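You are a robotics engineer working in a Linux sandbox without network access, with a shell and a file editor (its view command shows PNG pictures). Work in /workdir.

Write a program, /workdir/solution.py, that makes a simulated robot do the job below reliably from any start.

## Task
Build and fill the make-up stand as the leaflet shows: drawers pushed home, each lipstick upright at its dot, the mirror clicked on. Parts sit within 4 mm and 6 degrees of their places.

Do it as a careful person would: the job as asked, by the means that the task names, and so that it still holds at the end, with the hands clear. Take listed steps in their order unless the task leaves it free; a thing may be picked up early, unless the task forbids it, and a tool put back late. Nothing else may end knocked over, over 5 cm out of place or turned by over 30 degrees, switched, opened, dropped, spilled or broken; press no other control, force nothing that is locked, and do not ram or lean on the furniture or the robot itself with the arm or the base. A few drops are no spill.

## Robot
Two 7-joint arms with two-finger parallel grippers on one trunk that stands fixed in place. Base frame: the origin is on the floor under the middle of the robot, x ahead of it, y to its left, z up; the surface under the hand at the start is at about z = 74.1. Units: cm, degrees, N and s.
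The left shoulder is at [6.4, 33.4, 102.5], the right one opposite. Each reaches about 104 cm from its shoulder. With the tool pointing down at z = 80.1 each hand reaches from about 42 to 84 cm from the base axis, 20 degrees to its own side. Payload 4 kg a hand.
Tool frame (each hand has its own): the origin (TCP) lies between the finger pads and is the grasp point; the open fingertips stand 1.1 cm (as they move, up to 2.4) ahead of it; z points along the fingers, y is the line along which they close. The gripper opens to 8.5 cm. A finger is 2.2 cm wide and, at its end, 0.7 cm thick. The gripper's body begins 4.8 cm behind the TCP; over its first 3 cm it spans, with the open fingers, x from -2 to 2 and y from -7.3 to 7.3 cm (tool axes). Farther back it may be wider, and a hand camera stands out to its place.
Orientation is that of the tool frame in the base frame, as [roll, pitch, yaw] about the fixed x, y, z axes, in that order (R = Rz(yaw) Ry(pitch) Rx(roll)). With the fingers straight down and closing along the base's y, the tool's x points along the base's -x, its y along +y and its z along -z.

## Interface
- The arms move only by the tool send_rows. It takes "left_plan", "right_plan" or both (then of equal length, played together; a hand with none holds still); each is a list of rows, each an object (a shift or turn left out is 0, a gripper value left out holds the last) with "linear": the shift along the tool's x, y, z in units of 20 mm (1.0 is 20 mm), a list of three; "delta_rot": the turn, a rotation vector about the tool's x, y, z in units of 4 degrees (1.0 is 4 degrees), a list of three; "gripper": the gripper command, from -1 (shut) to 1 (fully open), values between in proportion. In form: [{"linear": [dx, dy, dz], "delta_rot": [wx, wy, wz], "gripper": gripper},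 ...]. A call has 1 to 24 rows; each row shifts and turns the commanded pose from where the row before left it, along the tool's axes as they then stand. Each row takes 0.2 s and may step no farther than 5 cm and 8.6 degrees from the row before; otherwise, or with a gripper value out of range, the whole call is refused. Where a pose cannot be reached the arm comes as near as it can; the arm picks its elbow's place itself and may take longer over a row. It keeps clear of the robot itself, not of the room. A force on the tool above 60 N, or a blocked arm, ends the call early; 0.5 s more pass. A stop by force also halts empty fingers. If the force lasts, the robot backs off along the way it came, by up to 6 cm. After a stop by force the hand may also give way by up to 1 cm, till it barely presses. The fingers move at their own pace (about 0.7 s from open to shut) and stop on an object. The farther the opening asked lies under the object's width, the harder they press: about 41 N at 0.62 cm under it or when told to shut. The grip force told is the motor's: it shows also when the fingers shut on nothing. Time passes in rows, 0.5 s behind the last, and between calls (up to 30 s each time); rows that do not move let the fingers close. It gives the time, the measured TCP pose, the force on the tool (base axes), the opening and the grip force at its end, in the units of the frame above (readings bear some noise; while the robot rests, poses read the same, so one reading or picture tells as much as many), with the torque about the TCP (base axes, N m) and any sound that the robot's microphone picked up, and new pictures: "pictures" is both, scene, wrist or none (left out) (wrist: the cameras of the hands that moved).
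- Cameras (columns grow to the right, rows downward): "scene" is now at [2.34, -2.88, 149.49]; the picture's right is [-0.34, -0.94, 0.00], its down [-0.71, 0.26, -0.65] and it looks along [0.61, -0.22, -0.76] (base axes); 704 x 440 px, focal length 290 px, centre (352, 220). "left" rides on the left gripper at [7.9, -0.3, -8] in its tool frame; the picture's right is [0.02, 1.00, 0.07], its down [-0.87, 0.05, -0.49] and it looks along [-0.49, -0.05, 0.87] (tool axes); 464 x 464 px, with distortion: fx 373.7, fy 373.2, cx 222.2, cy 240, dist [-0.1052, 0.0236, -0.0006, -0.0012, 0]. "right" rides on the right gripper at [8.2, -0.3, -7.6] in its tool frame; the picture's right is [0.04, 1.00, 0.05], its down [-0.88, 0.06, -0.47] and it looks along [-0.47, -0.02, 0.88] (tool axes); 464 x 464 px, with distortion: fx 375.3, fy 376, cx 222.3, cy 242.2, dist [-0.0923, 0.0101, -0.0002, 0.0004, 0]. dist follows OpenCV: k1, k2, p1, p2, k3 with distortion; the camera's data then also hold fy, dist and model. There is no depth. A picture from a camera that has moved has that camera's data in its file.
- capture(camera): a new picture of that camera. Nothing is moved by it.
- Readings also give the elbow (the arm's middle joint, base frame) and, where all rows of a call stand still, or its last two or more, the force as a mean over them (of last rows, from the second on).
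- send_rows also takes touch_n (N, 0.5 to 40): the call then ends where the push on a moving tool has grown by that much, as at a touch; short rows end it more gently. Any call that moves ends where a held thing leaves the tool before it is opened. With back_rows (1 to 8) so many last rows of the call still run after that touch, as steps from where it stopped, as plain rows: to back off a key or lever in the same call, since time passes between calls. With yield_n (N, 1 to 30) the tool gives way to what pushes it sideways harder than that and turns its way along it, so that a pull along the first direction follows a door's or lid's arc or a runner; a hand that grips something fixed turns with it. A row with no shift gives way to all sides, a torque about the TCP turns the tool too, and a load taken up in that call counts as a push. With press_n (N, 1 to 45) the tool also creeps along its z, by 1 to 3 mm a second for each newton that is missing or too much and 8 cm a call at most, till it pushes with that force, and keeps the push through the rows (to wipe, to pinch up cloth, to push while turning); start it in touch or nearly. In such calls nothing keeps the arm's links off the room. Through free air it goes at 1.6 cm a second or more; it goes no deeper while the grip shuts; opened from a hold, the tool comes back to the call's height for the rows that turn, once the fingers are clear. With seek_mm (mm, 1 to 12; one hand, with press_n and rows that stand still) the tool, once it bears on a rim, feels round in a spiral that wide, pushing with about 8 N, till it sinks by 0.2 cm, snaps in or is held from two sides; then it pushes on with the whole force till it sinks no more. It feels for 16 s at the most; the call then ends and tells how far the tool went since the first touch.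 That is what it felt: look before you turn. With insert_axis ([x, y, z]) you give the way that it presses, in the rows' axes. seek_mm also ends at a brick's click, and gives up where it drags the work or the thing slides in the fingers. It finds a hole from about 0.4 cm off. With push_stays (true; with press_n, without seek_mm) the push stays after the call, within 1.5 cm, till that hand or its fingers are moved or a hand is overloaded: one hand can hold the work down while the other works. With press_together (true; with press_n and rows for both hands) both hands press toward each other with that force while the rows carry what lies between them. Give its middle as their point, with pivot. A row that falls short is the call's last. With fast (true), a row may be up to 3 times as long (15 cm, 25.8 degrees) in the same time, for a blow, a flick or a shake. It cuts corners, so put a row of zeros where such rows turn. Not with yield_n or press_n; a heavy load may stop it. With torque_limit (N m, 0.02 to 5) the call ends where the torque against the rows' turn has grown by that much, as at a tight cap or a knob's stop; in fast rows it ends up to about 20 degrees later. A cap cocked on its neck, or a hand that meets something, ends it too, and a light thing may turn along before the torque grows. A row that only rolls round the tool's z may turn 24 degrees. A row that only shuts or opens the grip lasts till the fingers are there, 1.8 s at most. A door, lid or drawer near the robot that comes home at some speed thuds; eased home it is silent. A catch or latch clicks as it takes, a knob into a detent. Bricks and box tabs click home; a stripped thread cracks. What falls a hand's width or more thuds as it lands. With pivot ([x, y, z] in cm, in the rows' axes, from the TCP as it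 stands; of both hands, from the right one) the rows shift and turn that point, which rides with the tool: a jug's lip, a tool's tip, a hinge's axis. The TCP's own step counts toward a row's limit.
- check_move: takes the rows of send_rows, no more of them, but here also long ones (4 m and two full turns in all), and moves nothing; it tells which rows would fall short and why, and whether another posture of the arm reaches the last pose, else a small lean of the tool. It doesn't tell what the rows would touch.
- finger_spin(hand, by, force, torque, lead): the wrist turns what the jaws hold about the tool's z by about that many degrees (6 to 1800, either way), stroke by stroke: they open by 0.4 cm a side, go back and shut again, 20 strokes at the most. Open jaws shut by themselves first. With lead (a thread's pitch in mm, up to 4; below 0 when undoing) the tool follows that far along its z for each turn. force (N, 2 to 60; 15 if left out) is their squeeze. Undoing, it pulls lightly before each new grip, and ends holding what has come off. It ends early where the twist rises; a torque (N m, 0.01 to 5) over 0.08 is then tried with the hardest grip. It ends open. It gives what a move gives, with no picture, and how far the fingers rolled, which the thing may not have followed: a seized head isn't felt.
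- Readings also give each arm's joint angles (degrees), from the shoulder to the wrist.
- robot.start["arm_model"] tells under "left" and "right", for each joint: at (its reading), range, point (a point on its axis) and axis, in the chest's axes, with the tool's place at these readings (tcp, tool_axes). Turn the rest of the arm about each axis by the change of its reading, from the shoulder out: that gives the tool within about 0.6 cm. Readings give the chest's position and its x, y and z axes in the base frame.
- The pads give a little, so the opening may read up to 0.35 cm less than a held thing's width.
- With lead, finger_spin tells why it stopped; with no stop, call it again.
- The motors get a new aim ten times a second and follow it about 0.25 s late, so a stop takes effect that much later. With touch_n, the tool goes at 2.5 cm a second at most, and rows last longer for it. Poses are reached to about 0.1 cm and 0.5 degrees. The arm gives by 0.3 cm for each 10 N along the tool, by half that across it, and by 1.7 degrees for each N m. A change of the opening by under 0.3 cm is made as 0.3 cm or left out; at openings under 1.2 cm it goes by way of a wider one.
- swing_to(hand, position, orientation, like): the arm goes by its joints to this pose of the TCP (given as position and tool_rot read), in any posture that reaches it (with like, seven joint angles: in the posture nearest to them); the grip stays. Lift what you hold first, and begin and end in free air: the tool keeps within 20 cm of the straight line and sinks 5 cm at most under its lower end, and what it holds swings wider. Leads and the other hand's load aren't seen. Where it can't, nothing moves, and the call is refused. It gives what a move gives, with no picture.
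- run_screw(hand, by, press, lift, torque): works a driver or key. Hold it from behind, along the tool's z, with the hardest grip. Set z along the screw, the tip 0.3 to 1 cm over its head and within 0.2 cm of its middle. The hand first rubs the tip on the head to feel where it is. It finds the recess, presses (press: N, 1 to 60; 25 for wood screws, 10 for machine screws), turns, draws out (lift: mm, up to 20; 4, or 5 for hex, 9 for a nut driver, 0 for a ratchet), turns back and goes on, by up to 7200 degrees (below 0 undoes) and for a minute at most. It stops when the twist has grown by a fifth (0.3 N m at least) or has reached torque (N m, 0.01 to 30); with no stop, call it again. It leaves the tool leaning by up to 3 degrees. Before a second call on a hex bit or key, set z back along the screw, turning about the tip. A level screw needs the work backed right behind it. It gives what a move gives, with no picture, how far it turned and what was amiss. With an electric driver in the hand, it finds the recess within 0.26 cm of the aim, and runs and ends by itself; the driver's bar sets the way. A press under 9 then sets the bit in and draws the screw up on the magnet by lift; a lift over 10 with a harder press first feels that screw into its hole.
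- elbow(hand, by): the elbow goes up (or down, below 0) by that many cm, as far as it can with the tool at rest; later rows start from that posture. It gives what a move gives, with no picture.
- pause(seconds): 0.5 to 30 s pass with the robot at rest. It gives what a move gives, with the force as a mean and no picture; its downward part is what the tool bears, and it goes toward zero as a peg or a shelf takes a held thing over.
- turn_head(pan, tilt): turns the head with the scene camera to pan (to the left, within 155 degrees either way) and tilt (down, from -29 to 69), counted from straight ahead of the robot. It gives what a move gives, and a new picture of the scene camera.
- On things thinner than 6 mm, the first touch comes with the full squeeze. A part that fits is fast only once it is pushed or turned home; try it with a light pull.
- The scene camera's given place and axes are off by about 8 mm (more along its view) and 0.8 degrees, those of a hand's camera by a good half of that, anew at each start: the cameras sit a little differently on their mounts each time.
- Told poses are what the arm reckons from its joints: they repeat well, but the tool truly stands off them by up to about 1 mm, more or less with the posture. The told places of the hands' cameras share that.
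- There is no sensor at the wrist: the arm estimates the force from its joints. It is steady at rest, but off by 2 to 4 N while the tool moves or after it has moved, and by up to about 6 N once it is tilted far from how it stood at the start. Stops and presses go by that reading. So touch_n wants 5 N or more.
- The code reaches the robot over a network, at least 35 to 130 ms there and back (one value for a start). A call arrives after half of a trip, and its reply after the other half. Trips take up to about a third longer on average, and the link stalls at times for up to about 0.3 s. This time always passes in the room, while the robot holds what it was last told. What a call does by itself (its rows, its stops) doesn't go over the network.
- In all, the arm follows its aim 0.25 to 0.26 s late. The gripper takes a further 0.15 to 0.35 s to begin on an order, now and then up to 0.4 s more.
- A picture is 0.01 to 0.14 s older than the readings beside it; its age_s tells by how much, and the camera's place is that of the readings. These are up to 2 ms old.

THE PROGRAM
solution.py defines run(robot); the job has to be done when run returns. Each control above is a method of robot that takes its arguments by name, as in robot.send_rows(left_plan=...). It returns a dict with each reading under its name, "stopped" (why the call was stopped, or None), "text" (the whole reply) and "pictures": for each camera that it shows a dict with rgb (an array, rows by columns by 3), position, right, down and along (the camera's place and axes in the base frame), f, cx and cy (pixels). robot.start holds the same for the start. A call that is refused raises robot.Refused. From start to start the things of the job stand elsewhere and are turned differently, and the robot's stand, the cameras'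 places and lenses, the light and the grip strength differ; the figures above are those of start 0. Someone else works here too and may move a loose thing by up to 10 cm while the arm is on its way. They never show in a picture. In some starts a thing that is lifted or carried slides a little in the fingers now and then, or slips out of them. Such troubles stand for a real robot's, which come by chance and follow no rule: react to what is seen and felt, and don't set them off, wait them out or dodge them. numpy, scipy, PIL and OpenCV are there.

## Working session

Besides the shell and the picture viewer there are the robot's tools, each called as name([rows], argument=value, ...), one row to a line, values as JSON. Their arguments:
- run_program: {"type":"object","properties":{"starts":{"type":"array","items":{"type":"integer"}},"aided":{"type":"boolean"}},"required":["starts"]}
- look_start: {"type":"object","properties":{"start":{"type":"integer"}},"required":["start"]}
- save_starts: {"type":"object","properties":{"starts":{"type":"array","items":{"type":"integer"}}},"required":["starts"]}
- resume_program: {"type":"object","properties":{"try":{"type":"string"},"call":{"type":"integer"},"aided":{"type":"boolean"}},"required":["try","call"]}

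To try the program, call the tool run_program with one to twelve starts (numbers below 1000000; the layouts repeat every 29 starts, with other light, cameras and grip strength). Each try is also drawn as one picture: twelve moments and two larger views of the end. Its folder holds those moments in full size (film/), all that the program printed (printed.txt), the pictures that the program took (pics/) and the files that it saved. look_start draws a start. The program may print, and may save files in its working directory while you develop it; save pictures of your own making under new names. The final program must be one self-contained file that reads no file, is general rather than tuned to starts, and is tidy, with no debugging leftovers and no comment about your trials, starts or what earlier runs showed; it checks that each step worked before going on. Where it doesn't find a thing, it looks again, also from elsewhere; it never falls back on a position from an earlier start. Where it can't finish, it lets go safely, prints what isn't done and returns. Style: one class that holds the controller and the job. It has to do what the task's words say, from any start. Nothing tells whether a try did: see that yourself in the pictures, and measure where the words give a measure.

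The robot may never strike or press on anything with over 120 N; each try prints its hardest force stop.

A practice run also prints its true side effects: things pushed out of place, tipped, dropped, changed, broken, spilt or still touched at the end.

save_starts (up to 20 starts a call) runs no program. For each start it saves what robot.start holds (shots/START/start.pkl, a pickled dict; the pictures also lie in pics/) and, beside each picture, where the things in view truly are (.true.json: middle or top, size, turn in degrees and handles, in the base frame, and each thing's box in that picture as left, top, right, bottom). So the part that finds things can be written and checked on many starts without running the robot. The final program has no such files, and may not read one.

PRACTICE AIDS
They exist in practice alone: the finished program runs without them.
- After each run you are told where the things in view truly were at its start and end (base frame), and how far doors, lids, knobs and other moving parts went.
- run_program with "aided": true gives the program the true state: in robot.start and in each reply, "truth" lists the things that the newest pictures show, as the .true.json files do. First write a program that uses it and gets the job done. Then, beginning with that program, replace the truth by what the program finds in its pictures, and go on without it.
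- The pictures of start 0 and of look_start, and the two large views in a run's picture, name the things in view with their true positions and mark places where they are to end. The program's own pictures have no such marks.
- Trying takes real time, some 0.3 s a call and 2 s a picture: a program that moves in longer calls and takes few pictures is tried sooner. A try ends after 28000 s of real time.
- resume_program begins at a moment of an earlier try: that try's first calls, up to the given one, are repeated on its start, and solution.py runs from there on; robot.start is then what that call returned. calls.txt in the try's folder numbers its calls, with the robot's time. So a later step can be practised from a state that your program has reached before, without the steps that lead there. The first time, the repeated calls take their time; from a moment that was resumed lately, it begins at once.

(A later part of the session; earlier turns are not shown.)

```bash
cd /workdir && wc -l src/* && cat src/a_geo.py src/b_shape.py src/c_parts.py
```

```text
  172 src/a_geo.py
  149 src/b_shape.py
  143 src/c_parts.py
  207 src/d_edge.py
  151 src/e_find.py
  153 src/f_move.py
  207 src/g_see.py
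   46 src/h_hold.py
  115 src/i_plan.py
  157 src/j_put.py
  138 src/k_room.py
   96 src/m_job.py
   28 src/t_mot.py
   75 src/z_log.py
 1837 total
"""Builds and fills the make-up stand. Lengths are in cm, angles in degrees, poses are 4 x 4 matrices."""
import functools
import heapq
import itertools
from types import SimpleNamespace as Record

import cv2
import numpy as np
from scipy.spatial import KDTree
from scipy.spatial.transform import Rotation

# ---------------------------------------------------------------- poses

X, Y, Z = np.eye(3)
norm = np.linalg.norm


def pose(place=(0, 0, 0), axes=np.eye(3)):
    result = np.eye(4)
    result[:3, :3], result[:3, 3] = axes, place
    return result


def shift(x=0., y=0., z=0.):
    return pose((x, y, z))


def turn(axis, angle=1.):
    return pose(axes=cv2.Rodrigues(np.radians(angle) * np.asarray(axis, float))[0])


def inverse(frame):
    return pose(-frame[:3, 3] @ frame[:3, :3], frame[:3, :3].T)


def apply(frame, points):
    return np.asarray(points) @ frame[:3, :3].T + frame[:3, 3]


def rotation_vector(frame):
    return Rotation.from_matrix(frame[:3, :3]).as_rotvec(degrees=True)


def nudged(frame, step):
    """The frame shifted by step[:3] and turned by step[3:6], in its own axes."""
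    return frame @ pose(step[:3]) @ turn(step[3:6])


def difference(start, end):
    """The step for which nudged(start, step) is end."""
    between = inverse(start) @ end
    return np.r_[between[:3, 3], rotation_vector(between)]


def apart(first, second):
    """Distance and angle between two poses."""
    step = difference(first, second)
    return norm(step[:3]), norm(step[3:])


def levelled(frame, z):
    return shift(frame[0, 3], frame[1, 3], z) @ turn(Z, heading(frame[:, 0]))


def unit(vectors):
    return vectors / np.maximum(norm(vectors, axis=-1, keepdims=True), 1e-9)


def wrapped(angle, period=360.):
    return (angle + period / 2) % period - period / 2


def heading(vector):
    return np.degrees(np.arctan2(vector[1], vector[0]))


def angle_between(first, second):
    return np.degrees(np.arctan2(norm(np.cross(first, second)), np.dot(first, second)))


def aligning(start, end):
    """The smallest turn that takes one direction into another."""
    return turn(unit(np.cross(start, end)), angle_between(start, end))


# ---------------------------------------------------------------- arms

SIDES = {'left': 1, 'right': -1}
OTHER = {'left': 'right', 'right': 'left'}
UPPER_ARM, FOREARM, WRIST_TO_TCP = 42.08, 31.44, 30.95
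FINGERS_DOWN = turn(X, 180)


def shoulder(hand):
    return np.array([6., 33. * SIDES[hand], 102.5])


def arm_links(hand, tools, swivel=0.):
    """Upper arm, forearm and elbow axis for an array of tool poses, with the elbow swivelled from straight up."""
    reach = tools[:, :3, 3] - WRIST_TO_TCP * tools[:, :3, 2] - shoulder(hand)
    length = np.clip(norm(reach, axis=1, keepdims=True), 15, UPPER_ARM + FOREARM - 1e-3)
    ahead = unit(reach)
    across = unit(np.cross(Z, ahead))
    up = np.cos(np.radians(swivel)) * np.cross(ahead, across) + np.sin(np.radians(swivel)) * across
    along = (UPPER_ARM ** 2 - FOREARM ** 2 + length ** 2) / (2 * length)
    upper = along * ahead + np.sqrt(UPPER_ARM ** 2 - along ** 2) * up
    return upper, length * ahead - upper, np.cross(up, ahead)


def posture(hand, tools, swivel=0.):
    """Joint angles for an array of tool poses."""
    tools = np.asarray(tools)
    *links, hinge = arm_links(hand, tools, swivel)
    upper, lower = (np.stack([np.cross(hinge, link), hinge, link], axis=2) for link in map(unit, links))
    wrist = lower.transpose(0, 2, 1) @ tools[:, :3, :3] * [-1, -1, 1]

    def ball_joint(m):
        return [np.arctan2(m[:, 1, 2], m[:, 0, 2]), np.arccos(np.clip(m[:, 2, 2], -1, 1)),
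                np.arctan2(m[:, 2, 1], -m[:, 2, 0])]

    bend = np.arccos(np.clip((upper[:, :, 2] * lower[:, :, 2]).sum(1), -1, 1))
    side = SIDES[hand]
    return np.degrees(ball_joint(upper) + [bend] + ball_joint(wrist)).T * [-side, 1, side, 1, side, 1, side]


def arm_balls(hand, tools):
    """Balls (x, y, z, radius) that enclose an arm at each of the tool poses."""
    tools = np.asarray(tools)
    upper, lower, _ = arm_links(hand, tools)
    balls = [((tools @ [x, 0, z, 1])[:, :3], radius)
             for x, z, radius in ((0, -1, 5.5), (0, -7, 7.5), (8, -9.5, 3), (1.5, -15, 7.5), (0, -23, 5.5))]
    balls += [(shoulder(hand) + upper + share * lower, 6) for share in (.25, .5, .75, 1)]
    balls += [(shoulder(hand) + share * upper, 7) for share in (.5, .75, 1)]
    return np.vstack([np.c_[centres, np.full(len(tools), radius)] for centres, radius in balls])


def ball_gap(first, second):
    return (norm(first[:, None, :3] - second[:, :3], axis=2) - first[:, None, 3] - second[:, 3]).min()


def drawn_in(hand, tool):
    """The tool pose, shifted level toward the shoulder where the arm would be overstretched."""
    reach = tool[:3, 3] - WRIST_TO_TCP * tool[:3, 2] - shoulder(hand)
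    excess = norm(reach[:2]) - np.sqrt(max(70.5 ** 2 - reach[2] ** 2, 0))
    return pose(-max(excess, 0) * unit(reach * [1, 1, 0])) @ tool


def ease(hand, tools):
    """Degrees that the tightest joint has to spare at each tool pose; negative where out of reach."""
    best = np.full(len(tools), -np.inf)
    for swivel in (0, -25, 25):
        q = posture(hand, tools, swivel)
        spare = np.min([q[:, 3] - 22, 138 - q[:, 3], 160 - abs(q[:, 4]), 112 - q[:, 5], 2 * (q[:, 5] - 12),
                        166 - abs(q[:, 6])], axis=0)
        best = np.maximum(best, spare - abs(swivel) / 5)
    return best


def route(hand, stops, roll):
    """Poses through the stops in small steps; the tool spins the way round that the last joint, now at roll, allows."""
    def steps(start, end, extra_spin):
        swing = rotation_vector(aligning(start[:3, 2], end[:3, 2]))
        spin = heading((inverse(turn(swing) @ start) @ end)[:, 0]) + extra_spin
        count = int(np.ceil(max(norm(end[:3, 3] - start[:3, 3]) / 4.5, np.hypot(spin, norm(swing)) / 8.2) - 1e-3))
        return [pose(start[:3, 3] * (1 - t) + end[:3, 3] * t, (turn(swing, t) @ start @ turn(Z, spin * t))[:3, :3])
                for t in np.arange(1, count + 1) / max(count, 1)]

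    path = stops[:1]
    for first, second in zip(stops, stops[1:]):
        rolls = np.unwrap(np.r_[roll, posture(hand, path + steps(first, second, 0))[:, 6]], period=360)
        path = path + steps(first, second, -360 * SIDES[hand] * round(rolls[-1] / 360))
    return path[1:] + stops[-1:] * 2


# ---------------------------------------------------------------- shapes
# A shape is made of solids (boxes and rods), which block the hand and the view, and of the edges that a camera sees.

EDGE_STEP, SKIN_STEP = .35, .6


def spaced(low, high, step):
    return np.linspace(low, high, int((high - low) / step + .87) + 1)


def line(start, end, faces=((0, 0, 0), (0, 0, 0)), step=EDGE_STEP):
    """A straight edge; faces holds the normals of the faces that meet there, times their widths."""
    start, end = np.array(start, float), np.array(end, float)
    count = int(norm(end - start) / step + .37) or 1
    return [('edge', np.r_[start + t * (end - start), unit(end - start), faces[0], faces[1], 0])
            for t in (np.arange(count) + .7) / (count + .4)]


def ring(centre, radius, axes=(X, Y)):
    count = int(10 + 9 * radius + .37)
    angles = np.arange(count) * 2 * np.pi / count
    return [('edge', np.r_[centre + radius * (c * axes[0] + s * axes[1]), c * axes[1] - s * axes[0], np.zeros(7)])
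            for c, s in zip(np.cos(angles), np.sin(angles))]


def rim(x, y, z, half_x, half_y):
    corners = [(x + a * half_x, y + b * half_y, z) for a, b in ((-1, -1), (1, -1), (1, 1), (-1, 1), (-1, -1))]
    return sum((line(*pair) for pair in zip(corners, corners[1:])), [])


def flanks(x, y, heights, radii):
    """The outline of a round upright body, which lies wherever the camera's rays graze it."""
    return [('edge', np.r_[x, y, z, Z, np.zeros(6), side * radius])
            for z, radius in np.broadcast(heights, radii) for side in (-1, 1)]


def box(xs, ys, zs, colour, edged=True):
    """A box between limits; a single number means plus and minus that much."""
    limits = np.array([(-span, span) if np.isscalar(span) else sorted(span) for span in (xs, ys, zs)], float)
    centre, half = limits.mean(1), np.ptp(limits, axis=1) / 2
    items = [('solid', pose(centre), half, False, colour)]
    for axis, a, b in itertools.product(range(3) if edged else (), (-1, 1), (-1, 1)):
        along, first, second = np.roll(np.eye(3), -axis, 0) * [[1], [a], [b]]
        middle = centre + (first + second) * half
        items += line(middle - along * half, middle + along * half,
                      (first * 2 * abs(second @ half), second * 2 * abs(first @ half)))
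    return items


def rod(x, y, zs, radius, colour, edged=True):
    items = [('solid', shift(x, y, np.mean(zs)), np.array([radius, radius, np.ptp(zs) / 2]), True, colour)]
    return items + (flanks(x, y, spaced(zs[0] + .25, zs[1] - .25, EDGE_STEP), radius) if edged else [])


def skin_of(half, is_round):
    """Points on a solid's surface, each with its normal."""
    rows = []
    if is_round:
        for radius in spaced(0, half[0], SKIN_STEP):
            for angle in spaced(0, 2 * np.pi, SKIN_STEP / max(radius, .1))[1:]:
                out = np.array([np.cos(angle), np.sin(angle), 0])
                if radius < half[0]:
                    rows += [np.r_[radius * out + side * half[2] * Z, side * Z] for side in (-1, 1)]
                else:
                    rows += [np.r_[radius * out + z * Z, out] for z in spaced(-half[2], half[2], SKIN_STEP)]
        return np.array(rows)
    grid = np.stack(np.meshgrid(*[spaced(-h, h, min(SKIN_STEP, h)) for h in half]), -1).reshape(-1, 3)
    outside = abs(grid) > half - 1e-6
    grid, outside = grid[outside.any(1)], outside[outside.any(1)]
    return np.c_[grid, np.eye(3)[(outside / half).argmax(1)] * np.sign(grid)]


def shape(items, skin=True):
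    frames, halves, rounds, colours = map(np.array, zip(*[item[1:] for item in items if item[0] == 'solid']))
    edges = np.array([item[1] for item in items if item[0] == 'edge']).reshape(-1, 13)
    result = Record(frames=frames, halves=halves, rounds=rounds, points=edges[:, :3], tangents=edges[:, 3:6],
                    faces=edges[:, 6:12].reshape(-1, 2, 3), radii=edges[:, 12])
    octagon = np.array([(np.cos(angle), np.sin(angle), z) for angle in np.arange(8) * np.pi / 4 for z in (-1, 1)])
    result.corners = np.array([apply(frame, half * (octagon if is_round else octagon.round()))
                               for frame, half, is_round in zip(frames, halves, rounds)])
    result.low, result.high = result.corners.min((0, 1)), result.corners.max((0, 1))
    result.centre, result.radius = (result.low + result.high) / 2, norm(result.high - result.low) / 2
    if skin:
        skins = [skin_of(*solid) for solid in zip(result.halves, rounds)]
        points = np.vstack([apply(frame, rows[:, :3]) for frame, rows in zip(frames, skins)])
        normals = np.vstack([rows[:, 3:] @ frame[:3, :3].T for frame, rows in zip(frames, skins)])
        bare = distance_to(result, points + .05 * normals) > .02
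        result.skin, result.normals = points[bare], normals[bare]
        result.colours = np.repeat(colours, [len(rows) for rows in skins])[bare]
    return result


def rescale(body, factor):
    body.radius *= factor
    for lengths in (body.frames[:, :3, 3], body.halves, body.points, body.radii, body.low, body.high, body.centre,
                    body.corners, body.skin):
        lengths *= factor


def in_solids(body, points):
    return (points[None] - body.frames[:, None, :3, 3]) @ body.frames[:, :3, :3]


def distance_to(body, points):
    """Signed distance from points in a shape's frame to its solids."""
    local = in_solids(body, points)
    over = abs(local) - body.halves[:, None]
    rods = body.rounds
    over[rods, :, 0] = np.hypot(local[rods, :, 0], local[rods, :, 1]) - body.halves[rods, None, 0]
    over[rods, :, 1] = -99
    a, b, c = over.transpose(2, 0, 1)
    outside = np.sqrt(np.maximum(a, 0) ** 2 + np.maximum(b, 0) ** 2 + np.maximum(c, 0) ** 2)
    return (outside + np.minimum(np.maximum(np.maximum(a, b), c), 0)).min(0)


def hidden_by(body, eye, points, grow):
    """Which points a shape hides from an eye, all in the shape's frame."""
    start = in_solids(body, eye[None])
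    ray = in_solids(body, points) - start + 1e-9
    half = body.halves[:, None] + grow
    first, second = (-half - start) / ray, (half - start) / ray
    enter, leave = np.minimum(first, second), np.maximum(first, second)
    rods = body.rounds
    a, b = (ray[rods, :, :2] ** 2).sum(2), (ray[rods, :, :2] * start[rods, :, :2]).sum(2)
    root = np.sqrt(np.maximum(b * b - a * ((start[rods, :, :2] ** 2).sum(2) - half[rods, :, 0] ** 2), 0))
    enter[rods, :, :2], leave[rods, :, :2] = ((-b - root) / a)[..., None], ((-b + root) / a)[..., None]
    return (np.maximum(enter.max(2), 3 / norm(points - eye, axis=1)) < np.minimum(leave.min(2), 1)).any(0)


def gap_to(body, frame, points, enough):
    """The distance from a placed shape to the nearest of the points, counted up to what is enough."""
    local = (points - frame[:3, 3]) @ frame[:3, :3]
    for axis in range(3):
        local = local[abs(local[:, axis] - body.centre[axis]) < body.high[axis] - body.centre[axis] + enough]
    return distance_to(body, local).min(initial=enough)


def plan_gaps(frames, points, area):
    """The distances, seen from above, from a rectangle at each of the frames to each of the points."""
    frames = np.asarray(frames)
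    local = (points - frames[:, None, :2, 3]) @ frames[:, :2, :2]
    return np.hypot(*(np.maximum(abs(local[..., i] - (low + high) / 2) - (high - low) / 2, 0) for i, (low, high) in enumerate(area)))


def thing(name, body, frame=None, hand=None):
    """A shape at a pose; the pose is in the tool frame while a hand carries it."""
    return Record(name=name, shape=body, pose=frame, hand=hand, sunk=0.)


# ---------------------------------------------------------------- the parts
# Each part's frame lies at the middle of its foot, as the part sits in the stand: x along the stand, y to its rear.
# The sizes are nominal; the kit's true scale is measured in the pictures.

SLOTS = (-11.8, 0., 11.8)
HOLES = (-9., -5.4, -1.8, 1.8, 5.4, 9.)
CUPS = {'powder brush': (-10., 10.), 'shadow brush': (-5.6, 5.6)}
BAYS = (-5.9, 5.9)
FOOTPRINT = np.array([(-13.2, 13.2), (-7.5, 7.5)])
FORECOURT = np.array([(-11.3, 11.3), (-21.6, -7.5)])  # where the drawers are led in
ROUND = 24
SHADES = ('ruby', 'rose', 'coral', 'plum', 'cocoa', 'onyx')
SLOT_Y, GROOVE_Y, DRAWER_Y, HOLE_Y, DOT_Y, CUP_Y = .1, 6.55, .2, .1, -1.68, 5.2
BASE_TOP, TAB, STOREY, DECK_TOP, HOLDER_TOP, CUP_TOP, POST_TOP, PIN = 1.4, .8, 5.8, .9, 2.9, 3.7, 7., 1.25


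def base_items():
    items = box(13.2, 7.5, (.22, BASE_TOP), 'wood') + box(12.4, 6.7, (0, .22), '', False)
    return items + rim(0, GROOVE_Y, BASE_TOP, 12.05, .335) + sum((rim(x, SLOT_Y, BASE_TOP, .44, 2.55) for x in SLOTS), [])


def upright_items():
    items = [item for item in box(.4, 6, (TAB, TAB + STOREY), 'wood') if item[0] == 'solid' or abs(item[1][1]) > 2.5]
    return items + [item for item in box(.38, 2.48, (.05, 7.3), 'wood')
                    if item[0] == 'solid' or not TAB < item[1][2] < TAB + STOREY]


def deck_items():
    items = box(13.2, (-6.6, 7.4), (0, DECK_TOP), 'wood') + box(10.8, (-2.4, 1.8), (DECK_TOP, HOLDER_TOP), 'white')
    items += box(1.18, (CUP_Y - 1.18, CUP_Y + 1.18), (DECK_TOP, CUP_TOP), 'brass') + rim(0, CUP_Y, CUP_TOP, .64, .64)
    for x in SLOTS[::2]:
        items += rim(x, 0, DECK_TOP, .44, 2.55)
    for x in HOLES:
        items += ring((x, HOLE_Y, HOLDER_TOP), 1.) + ring((x, DOT_Y, HOLDER_TOP), .47)
    for x in sum(CUPS.values(), ()):
        items += rod(x, CUP_Y, (DECK_TOP, CUP_TOP), .9, 'brass')
    return items


def drawer_items():
    items = [item for item in box(5.35, 6, (0, 5.45), 'pink') if item[0] == 'edge'] + rim(0, 0, 5.45, 4.96, 5.61)
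    for side in (-1, 1):
        items += box((4.96 * side, 5.35 * side), 6, (0, 5.45), 'pink', False)
        items += box(5.35, (5.61 * side, 6 * side), (0, 5.45), 'pink', False)
    return items + box(5.35, 6, (0, .4), 'pink', False) + box(.75, (-7.95, -6), (2.05, 4.1), 'brass')


def lipstick_items(shade):
    items = rod(0, 0, (0, 2.55), .94, 'brass') + rod(0, 0, (2.55, 7.1), .94, shade)
    return items + ring(.05 * Z, .92) + ring(2.55 * Z, .94) + ring(7.08 * Z, .92)


def brush_items(handle, head, heights, radii):
    items = rod(0, 0, (0, 7.5), .6, handle) + rod(0, 0, (7.5, 9.5), .6, 'brass') + ring(.05 * Z, .58) + ring(7.5 * Z, .6)
    for low, high, radius in zip(heights, heights[1:], radii):
        items += rod(0, 0, (low, high), radius, head, False)
    return items


def mirror_items():
    disc = shift(z=5.9) @ turn(X, 90)
    items = [('solid', disc, np.array([4, 4, .3]), True, 'brass'), ('solid', disc, np.array([3.65, 3.65, .5]), True, '')]
    for radius, y in ((4, -.3), (4, .3), (3.65, -.5), (3.65, .5)):
        items += ring((0, y, 5.9), radius, (X, Z))
    return items + rod(0, 0, (0, 1.4), .8, 'brass') + ring(.05 * Z, .78) + rod(0, 0, (1.4, 2), .5, 'brass', False)


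def leaflet_items():
    """The board, with the wooden patches of its two boldest drawings."""
    patches = ((6.1, 18.4), (1.7, 3.5)), ((6.1, 18.4), (5.4, 7.7)), ((-5, -1), (2.4, 4))
    return box(20.9, (0, .2), (0, 29.7), '') + sum((box(xs, (-.06, 0), zs, 'wood', False) for xs, zs in patches), [])


def grips(width, closing, xs, ys, zs, cost=0., leans=range(-60, 61, 10)):
    """Ways to hold a part at the given points, with the fingers closing along an axis and the tool leaning about that."""
    return [Record(width=width, closing=closing, point=np.array(point, float), lean=lean, flip=flip,
                   cost=cost + .6 * norm(np.abs(point) - np.abs([xs[0], ys[0], zs[0]])),
                   axes=aligning(Y, closing) @ turn(Y, lean) @ FINGERS_DOWN @ turn(Z, flip))
            for point in itertools.product(xs, ys, zs) for flip in (0, 180) for lean in leans]


def all_kinds():
    """Each kind of thing: how many ways round it looks the same, how it stands at first, how deep in its holder."""
    def kind(items, symmetry, holds, depth=0., stance=pose(), sunk=0.):
        return Record(shape=shape(items), symmetry=symmetry, stance=stance, sunk=sunk, depth=depth,
                      turns=np.array([turn(Z, 360 * i / symmetry) for i in range(symmetry)]),
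                      grips=[grip for grip in holds if symmetry == 1 or not grip.flip])

    raised = shift(z=.38)
    by_handle = grips(1.2, Y, [0], [0], [7, 6, 8, 4.5])
    return {
        'base': kind(base_items(), 1, []),
        'upright': kind(upright_items(), 2, grips(.8, X, [0], [0, -2, 2, -4.6, 4.6], [5.2, 6.2])
                        + grips(.8, X, [0], [0], [6.95], 4) + grips(.8, X, [0], [0, -1.5, 1.5], [7.7], 14), TAB, raised, 1.2),
        'back panel': kind(box(12, .3, (.03, 6.5), 'white'), 2, grips(.6, Y, [-2.5, 2.5, -5, 5, -8, 8], [0], [4.4, 5.5]),
                           TAB, raised),
        'deck': kind(deck_items(), 1, grips(4.2, Y, [0, -2.8, 2.8, -7, 7], [-.3], [2.3, 2.7])
                     + grips(2.36, X, [0], [CUP_Y], [2.7], 5), TAB),
        'drawer': kind(drawer_items(), 1, grips(.39, Y, [-2.4, 2.4], [-5.8], [4]) + grips(1.5, X, [0], [-7.4], [3.1], 6)
                       + grips(.39, X, [-5.15, 5.15], [-3.5], [4], 9) + grips(.39, Y, [0], [5.8], [4], 3)),
        'powder brush': kind(brush_items('onyx', 'sable', (9.5, 10.6, 12.8, 13.4), (.9, 1.3, .9)),
                             ROUND, by_handle, CUP_TOP - DECK_TOP, raised, 2.3),
        'shadow brush': kind(brush_items('teal', 'cream', (9.5, 11.1, 11.8), (.55, .35)),
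                             ROUND, by_handle, CUP_TOP - DECK_TOP, raised, 2.3),
        'post': kind(box(.6, .6, (0, POST_TOP), 'brass') + rod(0, 0, (POST_TOP, POST_TOP + PIN), .27, 'brass'),
                     4, grips(1.2, Y, [0], [0], [5.4]), CUP_TOP - DECK_TOP, raised, 2.3),
        'mirror': kind(mirror_items(), 2, grips(1., Y, [0], [0], [7]), PIN, raised),
        'leaflet': kind(leaflet_items(), 1, [], stance=turn(X, -30)),
        **{shade + ' lipstick': kind(lipstick_items(shade), ROUND, grips(1.88, Y, [0], [0], [5.3]), HOLDER_TOP - DECK_TOP)
           for shade in SHADES}}


def seat_of(place):
    return place.host.part.pose @ place.seat


def fingertip(opening):
    """How far the fingertips stand ahead of the TCP."""
    return np.sqrt(5.749 ** 2 - (opening / 2 - .57) ** 2) - 3.3


@functools.lru_cache(maxsize=None)
def hand_shape(opening, skin=False):
    gap, tip = opening / 2, fingertip(opening)
    boxes = [(2, 6.3 + gap / 4, (-9.8, -4.75)), ((-5.4, -3), 1.5, (-12.3, -8.2)),
             ((6.4, 9.9), 1.7, (-11.6, -7.6)), ((3, 8), 1.7, (-14, -10.5)), ((3.8, 7.6), 4.7, (-17, -14))]
    items = rod(0, 0, (-14, -8.5), 3.9, '', False) + rod(0, 0, (-36, -14), 4.9, '', False)
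    for side in (-1, 1):
        def span(inner, outer):
            return side * inner, side * min(outer, 7.4)

        boxes += [(1.1, span(gap, gap + .7), (tip - 3.75, tip)), (.8, span(gap + .1, gap + 1.25), (tip - 4.2, tip - .65)),
                  (1.35, span(gap + .1, gap + 3), (tip - 5.8, tip - 4.2)),
                  (1.95, span(gap + .1, gap + 1.4), (tip - 5.8, tip - 4.4)),
                  (1.95, span(.7 * gap + .2, gap + 4.4), (-4.75, tip - 5.6))]
        for x, y in ((1.103, .156), (1.103, .664), (-1.088, .005)):
            items += line((x, side * (gap + y), tip - 3.4), (x, side * (gap + y), tip - .5), step=.2)
        items += line((-.7, side * gap, tip + .01), (.7, side * gap, tip + .01), step=.15)
        for x, z in ((1.06, tip - .272), (1.1, tip - 3.732)):
            items += line((x, side * (gap + .18), z), (x, side * (gap + .6), z), step=.05)
    return shape(items + sum((box(*limits, '', False) for limits in boxes), []), skin)
```

```bash
cd /workdir && cat src/f_move.py src/g_see.py
```

```text
# ---------------------------------------------------------------- the controller and the job

WIDE_OPEN = 8.5
STAND_OFF = 7.  # from how far back the hand closes in on a part
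ON_TABLE = np.array([.4, .4, .05, .1, .1, 2.5])  # how far a pose may be off: three shifts and three turns
ARM_ERROR = np.array([.06, .06, .06, .1, .1, .1])
HANDOVER = 22.  # what passing a part from hand to hand costs, against strained joints and tight gaps
DRAWN_OUT = 14.6  # how far from home a drawer is clear of the base
FOUND = .45  # edge support times colour match from which a thing counts as seen
GAZES = np.array([turn(Z, bearing) @ turn(X, -90 - dip) @ turn(Z, roll)  # ways for a camera to face
                  for bearing in range(0, 360, 20) for dip in (25, 40, 57, 75) for roll in range(0, 360, 30)])


class StandBuilder:
    def __init__(self, robot):
        self.robot, self.state = robot, robot.start
        self.aims = {hand: self.tool(hand) for hand in SIDES}
        self.mounts = {hand: Record(pose=pose(), told=inverse(self.tool(hand)) @ told_camera(robot.start['pictures'][hand]))
                       for hand in SIDES}
        self.parks = {hand: shift(40, 44 * side, 110) @ turn(Y, -15) @ FINGERS_DOWN for hand, side in SIDES.items()}
        self.kinds = all_kinds()
        self.scale, self.height = 1., 74.  # of the kit and of the table; both are measured in the survey
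        self.things = []  # all that has been found
        self.stand = []  # the parts that sit in their places
        self.holders = np.zeros((0, 3))  # points on the dark rack, block and plate that the parts come in
        self.places = []
        self.table = self.patch = self.base = None
        self.settled = False

    # ------------------------------------------------------------ moving

    def tool(self, hand):
        axes = Rotation.from_euler('xyz', self.state[hand + '_tool_rot'], degrees=True).as_matrix()
        return pose(self.state[hand + '_position'], axes)

    def opening(self, hand):
        return self.state[hand + '_opening']

    def held(self, hand):
        return [item for item in self.things if item.hand == hand]

    def where(self, item):
        return self.tool(item.hand) @ item.pose if item.hand else item.pose

    def play(self, paths, opening=None, **options):
        """Leads hands through lists of poses; returns why they were stopped, or None."""
        count, plans = max(map(len, paths.values())), {}
        grip = {} if opening is None else {'gripper': float(np.clip(2 * opening / WIDE_OPEN - 1, -1, 1))}
        for hand, path in paths.items():
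            path = [self.aims[hand]] + path + path[-1:] * (count - len(path))
            plans[hand + '_plan'] = [{'linear': (step[:3] / 2).tolist(), 'delta_rot': (step[3:] / 4).tolist(), **grip}
                                     for step in map(difference, path, path[1:])]
            self.aims[hand] = path[-1]
        for first in range(0, count, 24):
            self.state = self.robot.send_rows(**{key: rows[first:first + 24] for key, rows in plans.items()}, **options)
            if self.state['stopped']:
                break
        log_play(self, paths, opening, options)  #D
        for hand in paths:
            distance, angle = apart(self.aims[hand], self.tool(hand))
            if self.state['stopped'] or 'press_n' in options or distance > .6 or angle > 2.5:
                self.aims[hand] = self.tool(hand)
        return self.state['stopped']

    def move(self, hand, goal, step=2., **options):
        """A short straight move that ends at rest."""
        start = self.aims[hand]
        change = difference(start, goal)
        count = int(max(norm(change[:3]), norm(change[3:]) / 2) / step) + 1
        return self.play({hand: [nudged(start, change * (i + 1) / count) for i in range(count)] + [goal]}, **options)

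    def set_opening(self, hand, opening):
        self.play({hand: [self.aims[hand]] * 2}, opening)

    def obstacles(self, without=()):
        return np.vstack([self.holders] + [apply(item.pose, item.shape.skin) for item in self.things
                                           if not item.hand and all(item is not other for other in without)])

    def hand_points(self, hand):
        """Points on a hand and on what it holds."""
        return np.vstack([apply(self.tool(hand), hand_shape(round(self.opening(hand), 1), True).skin)]
                         + [apply(self.where(item), item.shape.skin) for item in self.held(hand)])

    def clearance(self, body, frames, points, enough):
        """The least distance of a shape, at any of the poses, from the points and from the table."""
        centres = np.array([apply(frame, body.centre) for frame in frames])
        reach = body.radius + enough
        points = points[((points > centres.min(0) - reach) & (points < centres.max(0) + reach)).all(1)]
        return min(min(gap_to(body, frame, points, enough), apply(frame, body.corners)[..., 2].min() - self.height)
                   for frame in frames)

    def room(self, hand, tool, points, enough=3.):
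        """The clearance of a hand as it is now, with what it holds, at a tool pose."""
        load = [(hand_shape(round(self.opening(hand), 1)), tool)] + [(item.shape, tool @ item.pose) for item in self.held(hand)]
        return min(self.clearance(body, [frame], points, enough) for body, frame in load)

    def arm_gap(self, hand, tools):
        """How near an arm and its load come to the other arm and its load, at any of the tool poses."""
        def balls(side, poses):
            loads = [np.c_[apply(tool @ item.pose, spread_out(item.shape.corners.reshape(-1, 3), 10)), np.ones(10)]
                     for item in self.held(side) for tool in poses]
            return np.vstack([arm_balls(side, poses)] + loads)

        return ball_gap(balls(hand, tools), balls(OTHER[hand], [self.tool(OTHER[hand])]))

    def strain(self, hand, tools, spare=2.):
        """A cost for each tool pose: for joints near their limits and for spinning the wrist; infinite out of reach."""
        margin = ease(hand, tools)
        spin = abs(posture(hand, tools)[:, 6] - self.state[hand + '_joint angles'][6])
        wrists = tools[:, :3, 3] - WRIST_TO_TCP * tools[:, :3, 2]
        return np.where((margin > spare) & (wrists[:, 0] > 18), .02 * np.maximum(28 - margin, 0) ** 2 + .02 * spin, np.inf)

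    def plan_travel(self, hand, goal):
        """The lowest way to a pose that keeps clear of everything on the table."""
        start, points = self.aims[hand], self.obstacles()
        if self.held(OTHER[hand]):
            points = np.vstack([points, self.hand_points(OTHER[hand])])
        ends = [(end[:3, 3], self.room(hand, end, points)) for end in (start, goal)]
        best = None
        for rise, lean in itertools.product((0, 3, 6, 10, 15, 21, 28), (0, 25)):
            level = max(start[2, 3], goal[2, 3]) + rise
            stops = [shift(z=min(level, max(end[2, 3], self.height + 38)) - end[2, 3]) @ end for end in (start, goal)]
            stops = [drawn_in(hand, pose(stop[:3, 3], (turn(Y, -lean) @ stop)[:3, :3])) for stop in stops]
            path = route(hand, [start, *stops, goal], self.state[hand + '_joint angles'][6])
            squeeze = max(min([2.5] + [free - .4 + .1 * norm(tool[:3, 3] - end) for end, free in ends])
                          - self.room(hand, tool, points)
                          for first, second in zip([start] + path, path)
                          for tool in (nudged(first, difference(first, second) / 2), second))
            fault = 20 * max(squeeze, 0) + max(-ease(hand, path).min(), 0)
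            if best is None or fault < best[0]:
                best = fault, path
            if fault == 0:
                break
        log('travel fault', hand, best[0], rise, lean) if best[0] else None  #D
        if best[0] > 30 or ends[1][1] < .1:
            raise RuntimeError('there is no free way for the arm')
        return best[1]

    def travel(self, hand, goal, later=()):
        """Moves through free air; the other arm makes way for this and for the poses that come later."""
        path = self.plan_travel(hand, goal)
        if goal is not self.parks[hand] and not self.held(OTHER[hand]) and self.arm_gap(hand, path + list(later)) < 5:
            self.park(OTHER[hand])
        stopped = self.play({hand: path})
        distance, angle = apart(self.tool(hand), goal)
        if stopped or distance > .6 or angle > 2.5:
            raise RuntimeError(f'the {hand} arm did not arrive: {stopped or "out of reach"}')

    def park(self, hand):
        if apart(self.tool(hand), self.parks[hand])[0] > 2:
            self.travel(hand, self.parks[hand])

    # ------------------------------------------------------------ looking

    def picture(self, hand):
        shot, mount = self.robot.capture(camera=hand)['pictures'][hand], self.mounts[hand]
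        tools = {hand: told_camera(shot) @ inverse(mount.told), OTHER[hand]: self.tool(OTHER[hand])}
        return make_view(hand, shot, mount, tools, [thing('hand', hand_shape(self.opening(side)), pose(), side) for side in tools])

    def viewpoint(self, hand, points, distance, dislike):
        """The best tool pose from which to see the points, and its cost; dislike rates the lines of sight."""
        target, camera = points.mean(0), self.mounts[hand].told @ self.mounts[hand].pose
        obstacles, other = self.obstacles(), OTHER[hand]
        blockers = [(item.shape, self.where(item), -.1) for item in self.things]
        blockers.append((hand_shape(round(self.opening(other), 1)), self.tool(other), .3))
        tools = np.vstack([pose(target) @ GAZES @ shift(z=-distance - more) @ turn(X, -7) @ inverse(camera) for more in (0, 7, 16)])
        towards = apply(inverse(self.aims[hand] @ camera @ turn(X, 7)), target)
        if angle_between(towards, Z) < 14 and norm(towards) > distance - 5:
            tools = np.vstack([tools, self.aims[hand][None]])
        eyes = (tools @ camera)[:, :3, 3]
        costs = self.strain(hand, tools, 10) + dislike(unit(target - eyes)) + .5 * abs(norm(target - eyes, axis=1) - distance)
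        costs += 4 * (norm(tools[:, :3, 3] - self.aims[hand][:3, 3], axis=1) > .1)
        best = np.inf, None
        for index in np.argsort(costs):
            if costs[index] >= best[0]:
                break
            if self.arm_gap(hand, [tools[index]]) > 6:
                cost = costs[index] + 25 * (1 - unhidden(eyes[index], points, blockers).mean())
                if cost < best[0] and self.clearance(hand_shape(WIDE_OPEN), [tools[index]], obstacles, 4) > 3.9:
                    best = cost, tools[index]
        return best

    def look_at(self, points, distance, dislike, hands=SIDES):
        """A picture of the points by the free hand that sees them best, as a list of one view or none."""
        options = [(*self.viewpoint(hand, points, distance, dislike), hand) for hand in hands if not self.held(hand)]
        cost, tool, hand = min(options, key=lambda option: option[0])
        log('look_at', hand, cost)  #D
        if tool is None:
            return []
        if sum(apart(tool, self.aims[hand])) > .1:
            self.travel(hand, tool)
        if self.opening(hand) < 8:
            self.set_opening(hand, WIDE_OPEN)
        return [self.picture(hand)]

    def look_round(self, place, distance, count, hands=SIDES):
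        """Pictures of a place from several sides."""
        views = []

        def dislike(rays):
            return 20 * abs(rays[:, 2] + .85) + sum(30 * np.maximum(rays @ view.told[:3, 2] - .5, 0) for view in views)

        for _ in range(count):
            views += self.look_at(np.array([place]), distance, dislike, hands)
        return views

    def sweep(self, skew=0):
        """Pictures of the whole table from above, by both hands at once."""
        columns = [((8, 0), (-52, -4)), ((28, 10), (-34, -3)), ((44, 20), (-12, 0))]
        views = []
        for x, lean, row in ((66, 36, columns), (45, 27, columns[::-1])):
            for column in row:
                goals = {hand: shift(x - skew / 4, y, self.height + 38) @ turn(X, roll) @ turn(Z, -skew * SIDES[hand])
                         @ turn(Y, -lean) @ FINGERS_DOWN for hand, (y, roll) in zip(SIDES, column)}
                views += self.look_from(goals, WIDE_OPEN)
        return views

    def look_from(self, goals, opening):
        """Takes both hands, high above the table, to their goals, and a picture with each."""
        paths = {}
        for hand, goal in goals.items():
            above = drawn_in(hand, shift(z=goal[2, 3] - self.aims[hand][2, 3]) @ self.aims[hand])
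            paths[hand] = route(hand, [self.aims[hand], above, goal], self.state[hand + '_joint angles'][6])
        self.play(paths, opening)
        return [self.picture(hand) for hand in goals]

    # ------------------------------------------------------------ finding

    def resize(self, factor):
        self.scale *= factor
        for name, kind in self.kinds.items():
            rescale(kind.shape, 1 if name == 'leaflet' else factor)

    def spread(self, item, spread):
        """The spread of a thing's pose, without the turn that a round thing doesn't show."""
        return np.array(spread, float) * [1, 1, 1, 1, 1, self.kinds[item.name].symmetry != ROUND]

    def overlaps(self, item, others):
        points = apply(item.pose, item.shape.skin - .15 * item.shape.normals)
        return any((distance_to(other.shape, apply(inverse(self.where(other)), points)) < -.1).mean() > .08 for other in others
                   if norm(self.where(other)[:3, 3] - item.pose[:3, 3]) < item.shape.radius + other.shape.radius)

    def likeliest(self, name, views, others, stances, near=None, height_doubt=.15):
        """The best match in the views for a kind of thing that is none of the others, with its score."""
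        kind, area = self.kinds[name], self.table
        if near is not None:
            area = area * (norm(GRID_ORIGIN + CELL * np.stack(np.indices(GRID_CELLS), -1) - near[:2], axis=2) < 22)
        layer = layer_maker(views, others, self.height, self.table)

        def offers(stance, sunk):
            period = 360 / kind.symmetry if stance[2, 2] > .99 else 360
            for score, frame in proposals(marks_of(kind.shape, stance, sunk), period, layer, area if area.any() else self.table):
                item = thing(name, kind.shape, shift(z=self.height) @ frame @ stance)
                item.sunk = sunk
                yield score, item

        best = -1., None
        ranked = heapq.merge(*itertools.starmap(offers, stances), key=lambda offer: -offer[0])
        for rank, (_, item) in enumerate(itertools.islice(ranked, 20)):
            upward = abs(item.pose[2, :3])
            shifts = (.25 + .05 * (kind.shape.high - kind.shape.low)) * (1 - upward) + height_doubt * upward
            spread = self.spread(item, np.r_[shifts, .5 + 2.5 * upward])
            if kind.shape.radius < 5.5:
                adjust(sightings(views, [item], others), [(item, spread * [1, 1, 1, 1, 1, 4], item.pose)], (3, 2))
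            result = fit(item, views, spread, others, wide=kind.shape.radius >= 5.5)
            score = result.support * result.amount / (result.amount + 8) * colour_match(item, views, others)
            if score > best[0] and not self.overlaps(item, others):
                best = score, item
            if best[0] > FOUND + .1 and rank >= (6 if kind.symmetry == 1 else 1):
                break
        log('likeliest', name, best[0], rank, best[1] and best[1].pose[:3, 3])  #D
        return best

    def find(self, name, views, near=None, stances=None, **options):
        """Finds a thing that isn't known yet. Where the views don't show it, more are taken and added to them."""
        kind = self.kinds[name]
        for attempt in range(6):
            score, item = self.likeliest(name, views, self.things, stances or [(kind.stance, kind.sunk)],
                                         near if attempt < 3 else None, **options)
            if score > FOUND - .02 * attempt:
                self.things.append(item)
                return item
            place = near if near is not None and attempt == 0 else item and apply(item.pose, item.shape.centre)
            if attempt in (2, 4) or place is None:
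                for hand in SIDES:
                    self.park(hand)
                views += self.sweep(20 * attempt - 10)
            else:
                views += self.look_round(place, 22 + kind.shape.radius, 2)
        raise LookupError(f'the {name} is nowhere to be seen')

    def calibrate_on_fingers(self, hand, views):
        """Finds how a camera sits on its hand from where it shows the fingers."""
        mount, trials = self.mounts[hand], []
        for offset in (-.7, 0, .7):
            mount.pose = shift(y=offset)
            search(finger_sightings(views), mount, [.4, .3, .5, .1, .1, .4],
                   lambda seen: -leverage(seen, camera_of(seen.view, seen.subject)))
            fingers = finger_sightings(views)
            adjust(fingers, [(mount, np.full(6, .5), pose())])
            trials.append((support(fingers)[0], mount.pose))
        mount.pose = max(trials, key=lambda trial: trial[0])[1]

    def calibrate(self, views, parts):
        """Fits the cameras' mounts, the kit's scale and the table's height to parts that stand on the table."""
        def scale_and_height(seen):
            outward = ((seen.world - seen.subject.pose[:3, 3]) * seen.gain).sum(1)
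            return np.c_[.03 * outward, seen.gain[:, 2]] * (seen.subject.hand is None)

        for tolerance in (5, 4, 3, 2, 1.5, 1, .8, .8):
            for part in parts:
                part.pose = levelled(part.pose, self.height)
            free = [(mount, np.full(6, .5), pose()) for mount in self.mounts.values()]
            free += [(view.error, .6 * ARM_ERROR, pose()) for view in views]
            free += [(part, np.array([1, 1, 0, 0, 0, 5.]), part.pose) for part in parts]
            step, _ = adjust(sightings(views, parts, self.things) + finger_sightings(views[:6]), free, (tolerance,),
                             scale_and_height, 2)
            self.resize(1 + .03 * step[-2])
            self.height += step[-1]
        log('calibrated', self.scale * 26.4, self.height, *[difference(pose(), m.pose) for m in self.mounts.values()], support(sightings(views, parts, self.things))[0], support(finger_sightings(views[:6]))[0])  #D

    def survey(self):
        """Calibrates the hand cameras and finds all parts and what stands in their way."""
        views = self.look_from({hand: shift(58, y, self.height + 38) @ turn(Y, -30) @ FINGERS_DOWN
                                for hand, y in zip(SIDES, (16, -30))}, 2.5) + self.sweep()
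        for hand, mount in self.mounts.items():
            own = [view for view in views if view.name == hand]
            self.calibrate_on_fingers(hand, own[:2])
            mount.table = table_colour(own, self.height)
        self.resize(.96)
        self.table = table_area(views, self.height)
        large = ('base', 'deck', 'drawer', 'drawer')
        self.height = np.median([self.find(name, views, height_doubt=.8).pose[2, 3] for name in large])
        self.calibrate(views, self.things)
        self.things = []
        self.base, *_ = parts = [self.find(name, views) for name in large]
        self.find('leaflet', views)
        for hand, side in SIDES.items():
            self.parks[hand][1, 3] = side * max(44, side * self.base.pose[1, 3] + 42)
        for hand in SIDES:
            self.park(OTHER[hand])
            views += self.look_round(self.base.pose[:3, 3], 34, 3, [hand])
        self.calibrate(views, parts)
        rack = self.find('upright', views).pose[:3, 3] + 4 * Z
        for name in ('back panel', 'upright', 'upright'):
            self.find(name, views, rack)
        for shade in SHADES:
            self.find(shade + ' lipstick', views)
        brushes = [self.find(name, views) for name in CUPS for _ in CUPS[name]]
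        self.find('post', views, np.mean([part.pose[:3, 3] for part in brushes], axis=0) + 5 * Z)
        self.find('mirror', views)
        layer = layer_maker(views, self.things, self.height, self.table)
        dark = cv2.morphologyEx(np.uint8(np.maximum(layer('dark', .4), layer('dark', 2.6)) > .55), cv2.MORPH_OPEN, np.ones((4, 4)))
        cells = GRID_ORIGIN + 2 * CELL * np.argwhere(dark[::2, ::2])
        cells = cells[KDTree([item.pose[:2, 3] for item in self.things if self.kinds[item.name].stance[2, 3]]).query(cells)[0] < 6]
        self.holders = np.vstack([np.c_[cells, np.full(len(cells), self.height + z)] for z in (.9, 2.6)])
        self.patch = cv2.convexHull(self.obstacles(self.loose('leaflet'))[len(self.holders):, :2].astype(np.float32))
        log_survey(self, views)  #D
```

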